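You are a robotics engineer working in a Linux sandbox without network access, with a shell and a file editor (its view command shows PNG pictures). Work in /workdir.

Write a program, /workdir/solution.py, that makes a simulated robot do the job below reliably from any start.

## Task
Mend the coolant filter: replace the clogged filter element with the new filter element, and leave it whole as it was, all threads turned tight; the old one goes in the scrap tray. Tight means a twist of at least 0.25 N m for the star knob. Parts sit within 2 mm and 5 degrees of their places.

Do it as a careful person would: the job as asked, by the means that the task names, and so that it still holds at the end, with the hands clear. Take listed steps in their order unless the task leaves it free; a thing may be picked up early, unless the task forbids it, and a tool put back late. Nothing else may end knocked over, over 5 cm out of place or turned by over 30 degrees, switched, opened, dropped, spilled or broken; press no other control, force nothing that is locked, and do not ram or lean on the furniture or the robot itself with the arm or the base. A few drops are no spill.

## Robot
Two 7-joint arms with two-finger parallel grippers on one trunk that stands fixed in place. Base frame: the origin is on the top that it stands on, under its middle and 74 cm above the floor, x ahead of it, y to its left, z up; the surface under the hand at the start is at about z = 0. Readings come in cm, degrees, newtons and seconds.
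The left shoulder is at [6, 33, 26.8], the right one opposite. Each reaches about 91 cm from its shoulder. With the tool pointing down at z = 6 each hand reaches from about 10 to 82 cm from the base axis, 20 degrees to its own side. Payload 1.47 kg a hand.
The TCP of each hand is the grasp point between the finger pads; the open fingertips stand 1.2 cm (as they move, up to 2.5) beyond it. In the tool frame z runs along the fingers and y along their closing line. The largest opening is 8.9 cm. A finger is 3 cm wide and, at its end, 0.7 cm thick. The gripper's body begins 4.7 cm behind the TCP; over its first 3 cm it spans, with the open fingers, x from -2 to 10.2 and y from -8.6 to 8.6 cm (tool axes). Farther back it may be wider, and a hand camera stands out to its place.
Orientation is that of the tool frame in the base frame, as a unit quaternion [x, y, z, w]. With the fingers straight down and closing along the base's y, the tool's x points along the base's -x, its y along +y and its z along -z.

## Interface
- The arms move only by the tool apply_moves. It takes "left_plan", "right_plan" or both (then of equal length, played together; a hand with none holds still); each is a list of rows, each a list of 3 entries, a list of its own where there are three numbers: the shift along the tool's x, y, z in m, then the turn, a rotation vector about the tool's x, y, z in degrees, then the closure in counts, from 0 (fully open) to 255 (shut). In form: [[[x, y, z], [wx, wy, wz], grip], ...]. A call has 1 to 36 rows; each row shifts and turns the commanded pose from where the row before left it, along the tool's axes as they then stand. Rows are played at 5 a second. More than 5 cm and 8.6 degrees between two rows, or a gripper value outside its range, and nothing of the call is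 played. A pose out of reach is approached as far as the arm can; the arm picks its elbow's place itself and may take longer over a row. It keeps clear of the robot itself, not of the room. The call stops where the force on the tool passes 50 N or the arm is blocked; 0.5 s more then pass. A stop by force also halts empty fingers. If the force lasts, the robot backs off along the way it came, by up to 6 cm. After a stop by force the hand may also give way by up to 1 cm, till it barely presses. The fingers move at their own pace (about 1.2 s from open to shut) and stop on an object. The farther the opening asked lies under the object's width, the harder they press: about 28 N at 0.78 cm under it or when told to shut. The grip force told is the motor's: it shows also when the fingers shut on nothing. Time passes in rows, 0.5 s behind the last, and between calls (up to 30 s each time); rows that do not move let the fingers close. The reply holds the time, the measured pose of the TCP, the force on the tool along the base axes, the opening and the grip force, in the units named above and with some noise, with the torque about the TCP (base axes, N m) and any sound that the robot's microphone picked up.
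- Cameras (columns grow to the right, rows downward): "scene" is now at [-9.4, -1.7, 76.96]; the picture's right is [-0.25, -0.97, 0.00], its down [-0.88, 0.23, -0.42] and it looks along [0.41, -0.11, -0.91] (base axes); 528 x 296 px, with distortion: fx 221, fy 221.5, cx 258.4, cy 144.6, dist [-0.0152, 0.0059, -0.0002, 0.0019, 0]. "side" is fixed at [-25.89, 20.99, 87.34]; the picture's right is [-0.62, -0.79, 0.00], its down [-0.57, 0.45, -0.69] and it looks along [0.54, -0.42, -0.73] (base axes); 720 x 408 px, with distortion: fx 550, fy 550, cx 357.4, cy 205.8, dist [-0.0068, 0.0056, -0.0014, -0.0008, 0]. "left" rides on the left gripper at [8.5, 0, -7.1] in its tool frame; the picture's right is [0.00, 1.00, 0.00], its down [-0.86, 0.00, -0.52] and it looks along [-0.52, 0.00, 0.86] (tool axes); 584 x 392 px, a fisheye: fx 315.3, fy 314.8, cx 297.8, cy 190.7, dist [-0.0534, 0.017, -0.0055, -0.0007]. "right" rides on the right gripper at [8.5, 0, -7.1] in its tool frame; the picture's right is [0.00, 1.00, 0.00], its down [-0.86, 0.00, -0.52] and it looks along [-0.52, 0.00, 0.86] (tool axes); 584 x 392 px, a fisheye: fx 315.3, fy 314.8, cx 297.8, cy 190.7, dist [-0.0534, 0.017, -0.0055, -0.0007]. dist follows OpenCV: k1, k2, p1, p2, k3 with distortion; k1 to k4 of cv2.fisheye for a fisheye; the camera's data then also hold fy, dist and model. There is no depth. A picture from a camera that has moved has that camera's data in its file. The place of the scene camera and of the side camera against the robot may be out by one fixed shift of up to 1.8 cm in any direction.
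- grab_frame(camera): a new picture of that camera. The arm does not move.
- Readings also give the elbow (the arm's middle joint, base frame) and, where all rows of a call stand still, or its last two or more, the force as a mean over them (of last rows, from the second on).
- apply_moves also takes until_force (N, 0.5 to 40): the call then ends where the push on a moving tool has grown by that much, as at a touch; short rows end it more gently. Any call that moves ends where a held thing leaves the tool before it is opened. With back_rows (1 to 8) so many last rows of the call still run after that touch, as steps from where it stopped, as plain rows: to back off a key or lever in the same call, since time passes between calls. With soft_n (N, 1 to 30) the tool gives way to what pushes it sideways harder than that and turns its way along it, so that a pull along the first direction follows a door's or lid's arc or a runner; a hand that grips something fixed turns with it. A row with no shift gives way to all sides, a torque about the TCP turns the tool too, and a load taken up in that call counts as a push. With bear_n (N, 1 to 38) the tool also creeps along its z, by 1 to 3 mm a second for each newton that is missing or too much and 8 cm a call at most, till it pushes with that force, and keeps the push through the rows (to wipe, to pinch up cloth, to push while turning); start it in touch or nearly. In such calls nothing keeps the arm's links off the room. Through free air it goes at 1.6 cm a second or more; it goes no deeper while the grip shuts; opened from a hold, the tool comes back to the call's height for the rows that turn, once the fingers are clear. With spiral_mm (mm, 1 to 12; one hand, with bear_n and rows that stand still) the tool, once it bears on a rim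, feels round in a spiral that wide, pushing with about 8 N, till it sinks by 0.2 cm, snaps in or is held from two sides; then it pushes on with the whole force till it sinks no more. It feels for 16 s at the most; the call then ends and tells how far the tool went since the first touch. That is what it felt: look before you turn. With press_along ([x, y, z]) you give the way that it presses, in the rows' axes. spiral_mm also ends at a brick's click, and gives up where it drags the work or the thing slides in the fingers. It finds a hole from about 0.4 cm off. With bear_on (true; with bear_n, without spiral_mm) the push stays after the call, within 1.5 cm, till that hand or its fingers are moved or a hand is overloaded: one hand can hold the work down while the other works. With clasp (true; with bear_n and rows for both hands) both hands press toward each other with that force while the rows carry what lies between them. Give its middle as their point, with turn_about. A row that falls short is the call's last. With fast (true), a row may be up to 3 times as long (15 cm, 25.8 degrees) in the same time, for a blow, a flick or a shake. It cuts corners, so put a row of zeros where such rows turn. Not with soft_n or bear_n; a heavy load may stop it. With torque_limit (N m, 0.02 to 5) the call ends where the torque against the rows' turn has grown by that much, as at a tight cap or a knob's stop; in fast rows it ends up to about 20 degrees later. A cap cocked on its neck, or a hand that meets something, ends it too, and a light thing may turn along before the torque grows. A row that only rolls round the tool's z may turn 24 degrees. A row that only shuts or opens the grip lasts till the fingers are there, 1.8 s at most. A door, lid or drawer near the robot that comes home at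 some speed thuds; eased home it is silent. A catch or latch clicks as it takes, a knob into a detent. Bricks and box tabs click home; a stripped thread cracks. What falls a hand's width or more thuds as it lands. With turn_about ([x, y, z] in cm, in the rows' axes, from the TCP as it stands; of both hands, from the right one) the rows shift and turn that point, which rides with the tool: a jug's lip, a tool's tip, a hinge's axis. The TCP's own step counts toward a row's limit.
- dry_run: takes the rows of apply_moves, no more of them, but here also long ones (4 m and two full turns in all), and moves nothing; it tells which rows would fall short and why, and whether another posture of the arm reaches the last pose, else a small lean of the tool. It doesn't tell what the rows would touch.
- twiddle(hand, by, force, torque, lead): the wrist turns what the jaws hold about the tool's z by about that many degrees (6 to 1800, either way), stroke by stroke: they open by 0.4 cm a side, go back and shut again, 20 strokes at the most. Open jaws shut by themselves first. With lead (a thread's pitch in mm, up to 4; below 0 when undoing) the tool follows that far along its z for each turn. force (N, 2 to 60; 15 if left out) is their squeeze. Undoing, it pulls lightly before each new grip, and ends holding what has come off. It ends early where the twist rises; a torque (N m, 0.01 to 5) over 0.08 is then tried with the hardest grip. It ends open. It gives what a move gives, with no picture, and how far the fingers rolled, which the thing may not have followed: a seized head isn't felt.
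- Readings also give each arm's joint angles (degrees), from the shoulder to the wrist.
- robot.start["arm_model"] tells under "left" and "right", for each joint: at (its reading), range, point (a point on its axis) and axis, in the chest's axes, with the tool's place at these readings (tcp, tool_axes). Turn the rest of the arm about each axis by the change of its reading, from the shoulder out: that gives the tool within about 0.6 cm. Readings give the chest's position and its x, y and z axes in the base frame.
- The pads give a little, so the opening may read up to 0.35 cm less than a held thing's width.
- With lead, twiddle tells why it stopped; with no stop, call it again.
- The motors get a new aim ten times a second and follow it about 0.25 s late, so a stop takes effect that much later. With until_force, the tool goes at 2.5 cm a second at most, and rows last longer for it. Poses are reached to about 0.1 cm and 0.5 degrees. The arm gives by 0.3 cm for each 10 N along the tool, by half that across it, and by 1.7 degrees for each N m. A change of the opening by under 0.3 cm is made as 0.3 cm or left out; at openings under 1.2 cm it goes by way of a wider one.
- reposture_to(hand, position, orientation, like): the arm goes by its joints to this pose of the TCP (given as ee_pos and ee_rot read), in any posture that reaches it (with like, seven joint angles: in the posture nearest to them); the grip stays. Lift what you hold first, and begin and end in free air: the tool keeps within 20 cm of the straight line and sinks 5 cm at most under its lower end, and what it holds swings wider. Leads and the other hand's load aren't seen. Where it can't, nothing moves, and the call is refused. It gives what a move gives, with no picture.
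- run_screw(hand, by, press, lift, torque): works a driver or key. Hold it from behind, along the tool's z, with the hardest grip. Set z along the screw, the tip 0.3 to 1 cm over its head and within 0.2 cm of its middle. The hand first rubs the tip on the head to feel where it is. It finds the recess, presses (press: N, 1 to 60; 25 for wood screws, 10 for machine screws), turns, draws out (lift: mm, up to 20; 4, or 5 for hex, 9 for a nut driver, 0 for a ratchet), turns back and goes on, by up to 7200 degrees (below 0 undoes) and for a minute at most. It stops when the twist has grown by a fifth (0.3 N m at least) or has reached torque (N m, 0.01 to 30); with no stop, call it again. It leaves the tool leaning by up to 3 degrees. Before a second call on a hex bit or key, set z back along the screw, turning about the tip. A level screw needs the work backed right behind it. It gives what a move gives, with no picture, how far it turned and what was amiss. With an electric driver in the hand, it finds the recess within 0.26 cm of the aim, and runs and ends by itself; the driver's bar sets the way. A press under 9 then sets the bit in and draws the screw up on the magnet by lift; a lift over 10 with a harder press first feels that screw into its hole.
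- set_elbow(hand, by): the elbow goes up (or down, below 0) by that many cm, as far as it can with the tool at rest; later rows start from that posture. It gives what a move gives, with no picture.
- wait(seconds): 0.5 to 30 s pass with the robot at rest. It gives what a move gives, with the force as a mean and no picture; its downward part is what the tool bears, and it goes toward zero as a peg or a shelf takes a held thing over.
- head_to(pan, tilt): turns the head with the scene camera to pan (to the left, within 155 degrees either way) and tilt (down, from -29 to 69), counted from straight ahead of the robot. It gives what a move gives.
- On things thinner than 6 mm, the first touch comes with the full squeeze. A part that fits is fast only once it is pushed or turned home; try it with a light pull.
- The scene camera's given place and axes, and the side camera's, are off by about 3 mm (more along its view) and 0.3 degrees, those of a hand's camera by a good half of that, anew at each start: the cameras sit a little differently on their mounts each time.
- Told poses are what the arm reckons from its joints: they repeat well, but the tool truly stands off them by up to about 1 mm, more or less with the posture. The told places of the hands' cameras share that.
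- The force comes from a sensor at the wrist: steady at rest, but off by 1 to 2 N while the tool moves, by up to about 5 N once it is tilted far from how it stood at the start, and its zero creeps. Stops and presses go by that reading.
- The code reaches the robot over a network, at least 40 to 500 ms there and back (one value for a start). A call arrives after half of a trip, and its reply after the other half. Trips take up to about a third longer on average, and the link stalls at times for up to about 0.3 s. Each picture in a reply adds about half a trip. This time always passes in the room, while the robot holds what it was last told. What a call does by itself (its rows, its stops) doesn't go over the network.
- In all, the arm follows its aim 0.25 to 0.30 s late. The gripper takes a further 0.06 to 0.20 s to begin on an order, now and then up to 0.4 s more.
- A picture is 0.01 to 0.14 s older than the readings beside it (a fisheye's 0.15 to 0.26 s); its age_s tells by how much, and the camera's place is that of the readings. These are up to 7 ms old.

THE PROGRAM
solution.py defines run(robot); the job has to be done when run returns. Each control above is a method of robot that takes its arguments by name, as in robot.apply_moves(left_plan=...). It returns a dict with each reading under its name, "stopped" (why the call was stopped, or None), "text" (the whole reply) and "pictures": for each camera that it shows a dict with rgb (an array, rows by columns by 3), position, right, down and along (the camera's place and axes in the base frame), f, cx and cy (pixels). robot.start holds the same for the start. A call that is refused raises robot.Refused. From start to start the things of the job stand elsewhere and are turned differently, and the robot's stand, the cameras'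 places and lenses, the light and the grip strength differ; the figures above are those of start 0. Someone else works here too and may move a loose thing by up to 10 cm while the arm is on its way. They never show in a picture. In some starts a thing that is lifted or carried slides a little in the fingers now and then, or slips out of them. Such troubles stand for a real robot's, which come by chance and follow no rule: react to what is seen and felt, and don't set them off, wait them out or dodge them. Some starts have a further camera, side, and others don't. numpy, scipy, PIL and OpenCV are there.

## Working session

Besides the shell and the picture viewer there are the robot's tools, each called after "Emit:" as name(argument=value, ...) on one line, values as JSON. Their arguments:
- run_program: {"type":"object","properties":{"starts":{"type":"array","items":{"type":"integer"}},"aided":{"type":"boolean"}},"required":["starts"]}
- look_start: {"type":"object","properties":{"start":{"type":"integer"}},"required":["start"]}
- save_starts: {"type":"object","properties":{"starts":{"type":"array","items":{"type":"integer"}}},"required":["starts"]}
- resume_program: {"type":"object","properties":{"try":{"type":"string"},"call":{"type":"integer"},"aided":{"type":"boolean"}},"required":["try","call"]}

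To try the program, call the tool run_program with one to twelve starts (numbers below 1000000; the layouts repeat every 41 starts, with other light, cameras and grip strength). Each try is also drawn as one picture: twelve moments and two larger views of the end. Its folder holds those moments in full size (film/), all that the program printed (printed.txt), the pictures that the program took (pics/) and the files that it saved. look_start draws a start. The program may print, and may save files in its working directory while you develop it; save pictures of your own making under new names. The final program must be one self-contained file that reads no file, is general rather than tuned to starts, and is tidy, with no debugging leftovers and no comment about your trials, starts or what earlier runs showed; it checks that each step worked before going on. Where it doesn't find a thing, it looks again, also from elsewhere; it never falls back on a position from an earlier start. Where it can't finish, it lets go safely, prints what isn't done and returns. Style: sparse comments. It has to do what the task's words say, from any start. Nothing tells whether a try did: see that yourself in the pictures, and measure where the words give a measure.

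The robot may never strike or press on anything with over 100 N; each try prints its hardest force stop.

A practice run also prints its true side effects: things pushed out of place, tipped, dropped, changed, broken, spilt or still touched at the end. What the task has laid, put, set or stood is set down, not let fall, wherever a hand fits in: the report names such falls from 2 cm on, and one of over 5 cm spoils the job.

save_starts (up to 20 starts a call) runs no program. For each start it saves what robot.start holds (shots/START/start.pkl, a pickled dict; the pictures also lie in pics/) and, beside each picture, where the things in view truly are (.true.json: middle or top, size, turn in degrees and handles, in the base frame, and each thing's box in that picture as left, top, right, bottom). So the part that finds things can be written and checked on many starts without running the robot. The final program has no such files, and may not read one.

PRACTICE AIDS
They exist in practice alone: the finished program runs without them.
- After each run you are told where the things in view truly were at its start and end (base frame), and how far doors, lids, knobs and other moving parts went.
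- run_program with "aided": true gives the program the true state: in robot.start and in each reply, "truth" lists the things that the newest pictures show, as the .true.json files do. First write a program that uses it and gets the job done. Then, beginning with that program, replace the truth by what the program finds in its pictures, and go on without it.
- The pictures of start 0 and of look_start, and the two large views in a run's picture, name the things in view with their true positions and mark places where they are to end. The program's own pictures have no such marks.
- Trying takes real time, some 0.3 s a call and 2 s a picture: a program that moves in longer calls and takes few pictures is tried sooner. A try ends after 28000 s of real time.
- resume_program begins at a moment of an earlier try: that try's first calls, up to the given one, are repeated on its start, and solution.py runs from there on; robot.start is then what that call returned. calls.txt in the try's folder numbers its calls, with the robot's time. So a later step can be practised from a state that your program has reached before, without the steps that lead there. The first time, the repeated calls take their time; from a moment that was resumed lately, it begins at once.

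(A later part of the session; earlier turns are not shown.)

View /workdir/v/a.png

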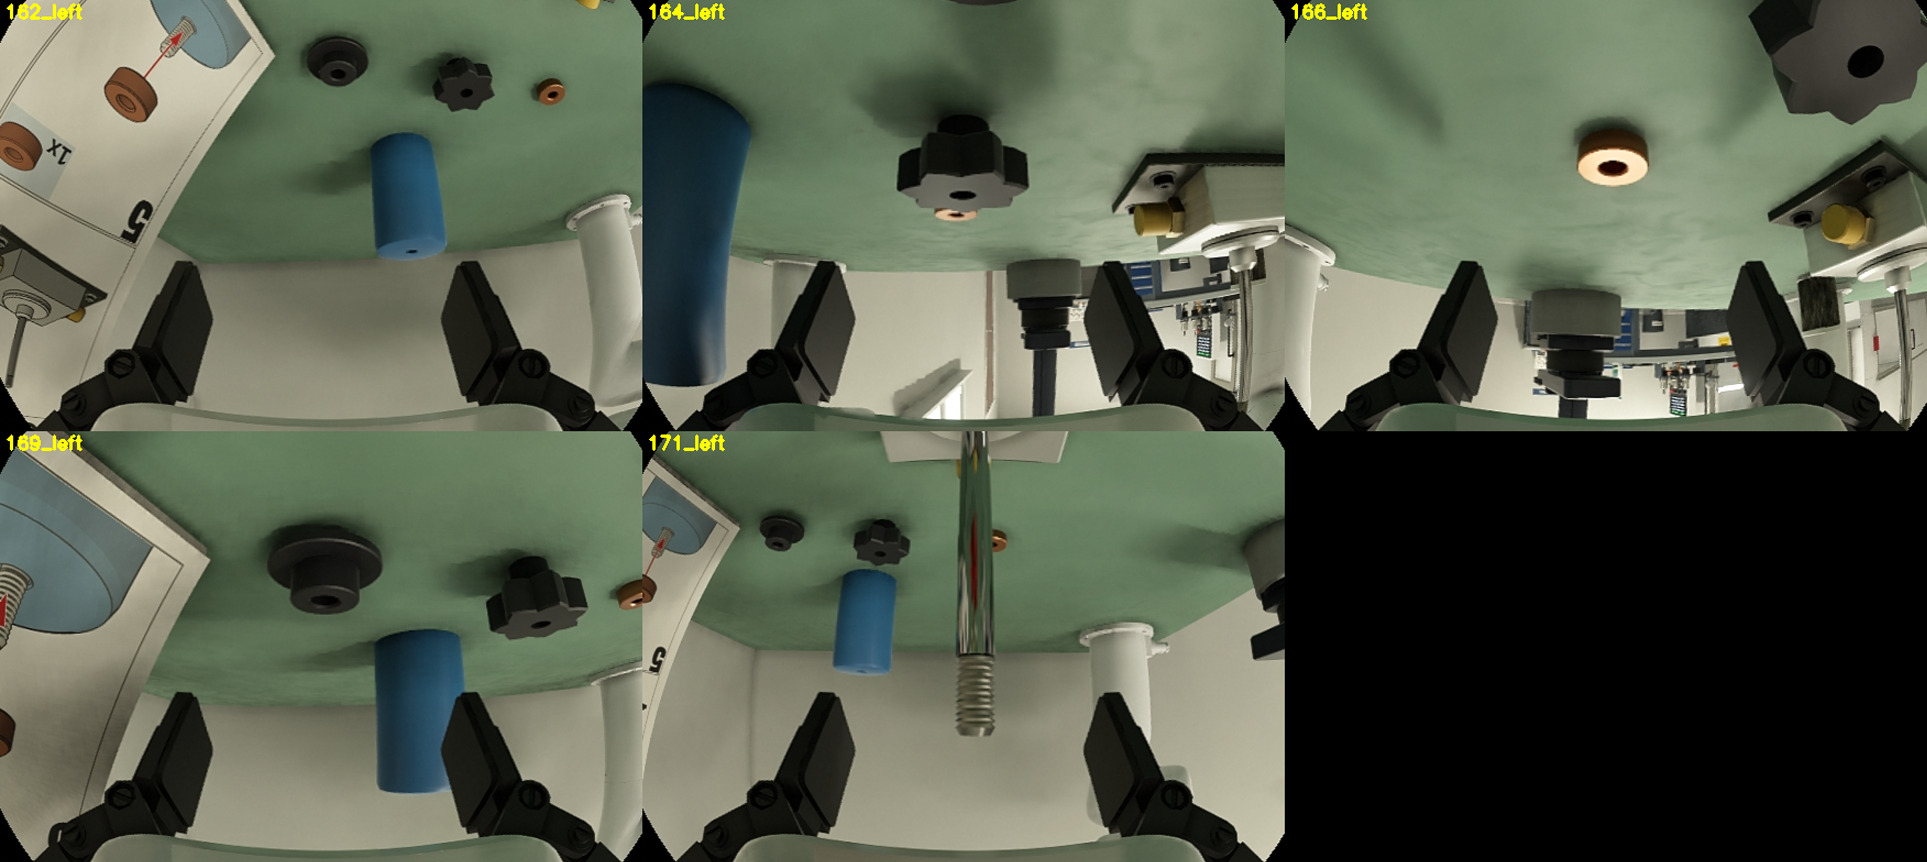

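```bash
cd /workdir; ls; ls dev; cat dev/base.py; cat dev/kin.py; cat dev/cam.py; cat dev/mont.py; cat dev/show.sh
```

```text
dev
pics
runs
shots
solution.py
start0
v
base.py
cam.py
k1.py
k2.py
kin.py
lst.py
mont.py
show.sh
t1.py
import time, json, pickle, os
import numpy as np, cv2
from scipy.spatial.transform import Rotation as Rot

def down(yaw):
    a=np.radians(yaw); x=np.array([np.cos(a),np.sin(a),0.]); z=np.array([0,0,-1.])
    return Rot.from_matrix(np.c_[x,np.cross(z,x),z])
class H:
    def __init__(s,robot): s.r=robot; s.o=robot.start; s.g={'left':0,'right':0}
    def pose(s,h): return np.array(s.o[h+'_ee_pos']),Rot.from_quat(s.o[h+'_ee_rot'])
    def rows(s,h,pts,step=4.,turn=8.):
        p,R=s.pose(h); rows=[]
        for q,Q in pts:
            q=np.array(q,float); Q=R if Q is None else Q
            w=(R.inv()*Q).as_rotvec(degrees=True)
            n=max(1,int(np.ceil(max(np.linalg.norm(q-p)/step,np.linalg.norm(w)/turn))))
            d=(q-p)/n
            for i in range(n):
                rows.append([(R.inv().apply(d)/100).tolist(),(w/n).tolist(),s.g[h]])
                R=R*Rot.from_rotvec(w/n,degrees=True)
            p=q
        return rows
    def call(s,name,**k):
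        t=time.time()
        o=getattr(s.r,name)(**k)
        if name!='dry_run' and 'time' in o: s.o=o
        print('>',name[:6],{a:b for a,b in k.items() if 'plan' not in a and a not in ('hand','like','orientation')} or '',(o.get('stopped') or '')[:70],end='' if name!='grab_frame' else '\n')
        return o
    def go(s,h,*pts,step=4.,**k):
        rows=s.rows(h,pts,step)
        while rows:
            o=s.call('apply_moves',**{h+'_plan':rows[:36]},**k); rows=rows[36:]
            s.show(h)
            if o['stopped']: break
        return o
    def grip(s,h,g):
        s.g[h]=g
        o=s.call('apply_moves',**{h+'_plan':[[[0,0,0],[0,0,0],g]]}); s.show(h); return o
    def show(s,h):
        o=s.o
        print(' t',o['time'],o[h+'_ee_pos'],'F',o[h+'_wrist_force'],'Tz',o[h+'_ft_torque'][2],'w',o[h+'_gripper_width'],o[h+'_grip_force'])
        extra=[l for l in o['text'].split('\n') if not l.startswith(('left_','right_','time:','chest','head pan','left joints allow','right joints allow'))]
        if extra: print('   |',' / '.join(extra))
    def truth(s,o=None):
        return {t['name']:t for t in (o or s.o).get('truth',[])}
def planar(h,p,yaw):
    sy=33. if h=='left' else -33.; sg=-1 if h=='left' else 1
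    d=np.array([p[0]-6,p[1]-sy]); az=np.degrees(np.arctan2(d[1],d[0])); r=np.linalg.norm(d)-7.6; z=p[2]+24.7-26.8
    a=np.hypot(5.25,29.3); b=np.hypot(7.75,34.25); D=np.hypot(r,z)
    A=np.degrees(np.arccos((a*a+D*D-b*b)/(2*a*D))); E=np.degrees(np.arccos((a*a+b*b-D*D)/(2*a*b)))
    j2=np.degrees(np.arctan2(r,z))-A-np.degrees(np.arctan2(5.25,29.3))
    j4=180-E+np.degrees(np.arctan2(5.25,29.3)+np.arctan2(7.75,34.25))
    return [float(v) for v in (sg*az,j2,0,j4,0,180-j2-j4,-sg*((yaw-az+180)%360-180))]
def repost(s,h,p,yaw):
    o=s.call('reposture_to',hand=h,position=[float(v) for v in p],orientation=down(yaw).as_quat().tolist(),like=planar(h,p,yaw)); s.show(h)
def pic(s,cam='left',names=('star knob','sealing collar','filter bowl','filter element','cap','rod','plate','hold')):
    o=s.call('grab_frame',camera=cam)
    for t in o.get('truth',[]):
        if not any(k in t['name'] for k in ('plug','tube','leaflet','scrap')): print('       {',t['name'],t.get('centre'),t.get('size'),t.get('tilt'),t.get('foot_top_z'))
    return o
H.repost=repost; H.pic=pic
class Chain:
    def __init__(s,m,chest):
        s.q0=np.array(m['at']); s.P=np.array(m['point'])+chest; s.A=np.array(m['axis']); s.A/=np.linalg.norm(s.A,axis=1)[:,None]
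        s.tcp=np.array(m['tcp'])+chest; s.R0=Rot.from_matrix(np.array(m['tool_axes']).T); s.rng=np.array(m['range'])
    def fk(s,q):
        R=Rot.identity(); t=np.zeros(3); P=[];A=[]
        for i in range(7):
            p=R.apply(s.P[i])+t; a=R.apply(s.A[i]); P.append(p);A.append(a)
            Q=Rot.from_rotvec(a*(q[i]-s.q0[i]),degrees=True)
            R=Q*R; t=Q.apply(t-p)+p
        return R.apply(s.tcp)+t,R*s.R0,np.array(P),np.array(A)
    def ik(s,p,R,q,free=(0,1,3,5,6)):
        q=np.array(q,float); free=list(free)
        for _ in range(100):
            c,C,P,A=s.fk(q)
            e=np.r_[p-c,30*(R*C.inv()).as_rotvec()]
            if np.linalg.norm(e)<0.05: break
            J=np.r_[np.cross(A,c-P).T,30*A.T][:,free]
            d=np.degrees(np.linalg.solve(J.T@J+np.eye(len(free)),J.T@e)); d*=min(1,15/np.abs(d).max())
            q[free]+=d
        return q,np.linalg.norm(e)
class Cam:
    def __init__(s,p):
        s.rgb=p['rgb']; s.c=np.array(p['position'],float); s.R=np.array([p['right'],p['down'],p['along']],float)
        s.f=np.array([p['f'],p.get('fy',p['f'])]); s.pp=np.array([p['cx'],p['cy']]); s.d=np.array(p.get('dist',np.zeros(5)),float); s.fish=p.get('model')=='fisheye'
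    def project(s,X):
        v=(np.asarray(X,float)-s.c)@s.R.T; d=s.d
        if s.fish:
            r=np.maximum(np.hypot(v[...,0],v[...,1]),1e-9); t=np.arctan2(r,v[...,2]); t2=t*t
            u=v[...,:2]*(t*(1+t2*(d[0]+t2*(d[1]+t2*(d[2]+t2*d[3]))))/r)[...,None]
            u[t>1.3]=1e3
        else:
            z=np.maximum(v[...,2],1e-3); x=v[...,0]/z; y=v[...,1]/z; r2=x*x+y*y; k=1+r2*(d[0]+r2*(d[1]+r2*d[4]))
            u=np.stack([x*k+2*d[2]*x*y+d[3]*(r2+2*x*x),y*k+d[2]*(r2+2*y*y)+2*d[3]*x*y],-1)
            u[r2>3]=1e3
        return u*s.f+s.pp
    def sample(s,X):
        u=s.project(X).astype(np.float32)
        return cv2.remap(s.rgb,u[...,0],u[...,1],cv2.INTER_LINEAR)
def loadcam(f):
    p=json.load(open(f+'.json')); p['rgb']=cv2.imread(f+'.png')[...,::-1].copy(); return Cam(p)
import cv2,sys,numpy as np
def mont(files,out,cols,scale=1,labels=None):
    ims=[cv2.imread(f) if isinstance(f,str) else f for f in files]
    h=max(i.shape[0] for i in ims); w=max(i.shape[1] for i in ims)
    rows=(len(ims)+cols-1)//cols
    M=np.zeros((rows*h,cols*w,3),np.uint8)
    for k,i in enumerate(ims):
        i=i.copy()
        if labels: cv2.putText(i,str(labels[k]),(4,16),0,0.55,(0,255,255),2)
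        M[k//cols*h:k//cols*h+i.shape[0],k%cols*w:k%cols*w+i.shape[1]]=i
    if scale!=1: M=cv2.resize(M,None,fx=scale,fy=scale,interpolation=cv2.INTER_CUBIC if scale>1 else cv2.INTER_AREA)
    cv2.imwrite(out,M)
if __name__=='__main__':
    mont(sys.argv[4:],sys.argv[1],int(sys.argv[2]),float(sys.argv[3]),[f.split('/')[-1][:-4] if 'shots' not in f else f.split('/')[1] for f in sys.argv[4:]])
r=$(ls -d runs/* | tail -1); echo $r
grep -v "^       {" $r/printed.txt | grep -v "^   | left joints allow"; tail -1 $r/calls.txt
python3 dev/mont.py v/a.png 3 1.1 $(ls $r/pics/*_left.png | tail -n $1)
```

View /workdir/start0/pics/000_scene.png

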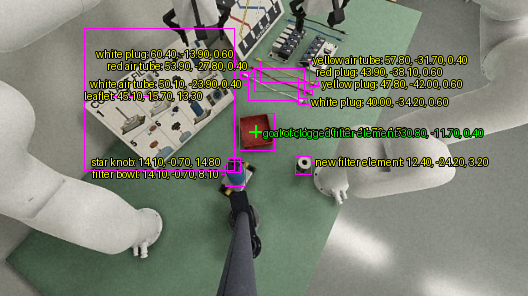

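```bash
cd /workdir; ls runs/*/pics | tr '\n' ' ' | cut -c1-2500; echo; python3 dev/mont.py v/a.png 3 0.9 $(ls runs/004_start1/pics/*_left.png | head -3) $(ls runs/006_start1/pics/*_left.png | tail -3) $(ls runs/008_start1/pics/*_left.png | tail -6)
```

```text
runs/003_start1/pics: 000_left.json 000_left.png 000_right.json 000_right.png 000_scene.json 000_scene.png 000_side.json 000_side.png 002_left.json 002_left.png  runs/004_start1/pics: 000_left.json 000_left.png 000_right.json 000_right.png 000_scene.json 000_scene.png 000_side.json 000_side.png 004_left.json 004_left.png 006_left.json 006_left.png 008_left.json 008_left.png 010_left.json 010_left.png 015_left.json 015_left.png 018_left.json 018_left.png  runs/005_start1/pics: 019_left.json 019_left.png 025_left.json 025_left.png 032_left.json 032_left.png 039_left.json 039_left.png 041_left.json 041_left.png 043_left.json 043_left.png  runs/006_start1/pics: 045_left.json 045_left.png 049_left.json 049_left.png 052_left.json 052_left.png 095_left.json 095_left.png 097_left.json 097_left.png  runs/007_start1/pics: 099_left.json 099_left.png 102_left.json 102_left.png 104_left.json 104_left.png 109_left.json 109_left.png 111_left.json 111_left.png 114_left.json 114_left.png 116_left.json 116_left.png 121_left.json 121_left.png 123_left.json 123_left.png 126_left.json 126_left.png  runs/008_start1/pics: 128_left.json 128_left.png 130_left.json 130_left.png 133_left.json 133_left.png 138_left.json 138_left.png 141_left.json 141_left.png 144_left.json 144_left.png 146_left.json 146_left.png 151_left.json 151_left.png 154_left.json 154_left.png 156_left.json 156_left.png  runs/009_start1/pics: 158_left.json 158_left.png 167_left.json 167_left.png 169_left.json 169_left.png 180_left.json 180_left.png 182_left.json 182_left.png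 193_left.json 193_left.png 195_left.json 195_left.png 206_left.json 206_left.png 208_left.json 208_left.png 220_left.json 220_left.png  runs/010_start1/pics: 222_left.json 222_left.png 247_left.json 247_left.png 254_left.json 254_left.png  runs/011_start1/pics: 000_left.json 000_left.png 000_right.json 000_right.png 000_scene.json 000_scene.png 000_side.json 000_side.png 002_scene.json 002_scene.png  runs/012_start1/pics: 159_left.json 159_left.png 162_left.json 162_left.png 164_left.json 164_left.png 166_left.json 166_left.png 169_left.json 169_left.png 171_left.json 171_left.png 
```

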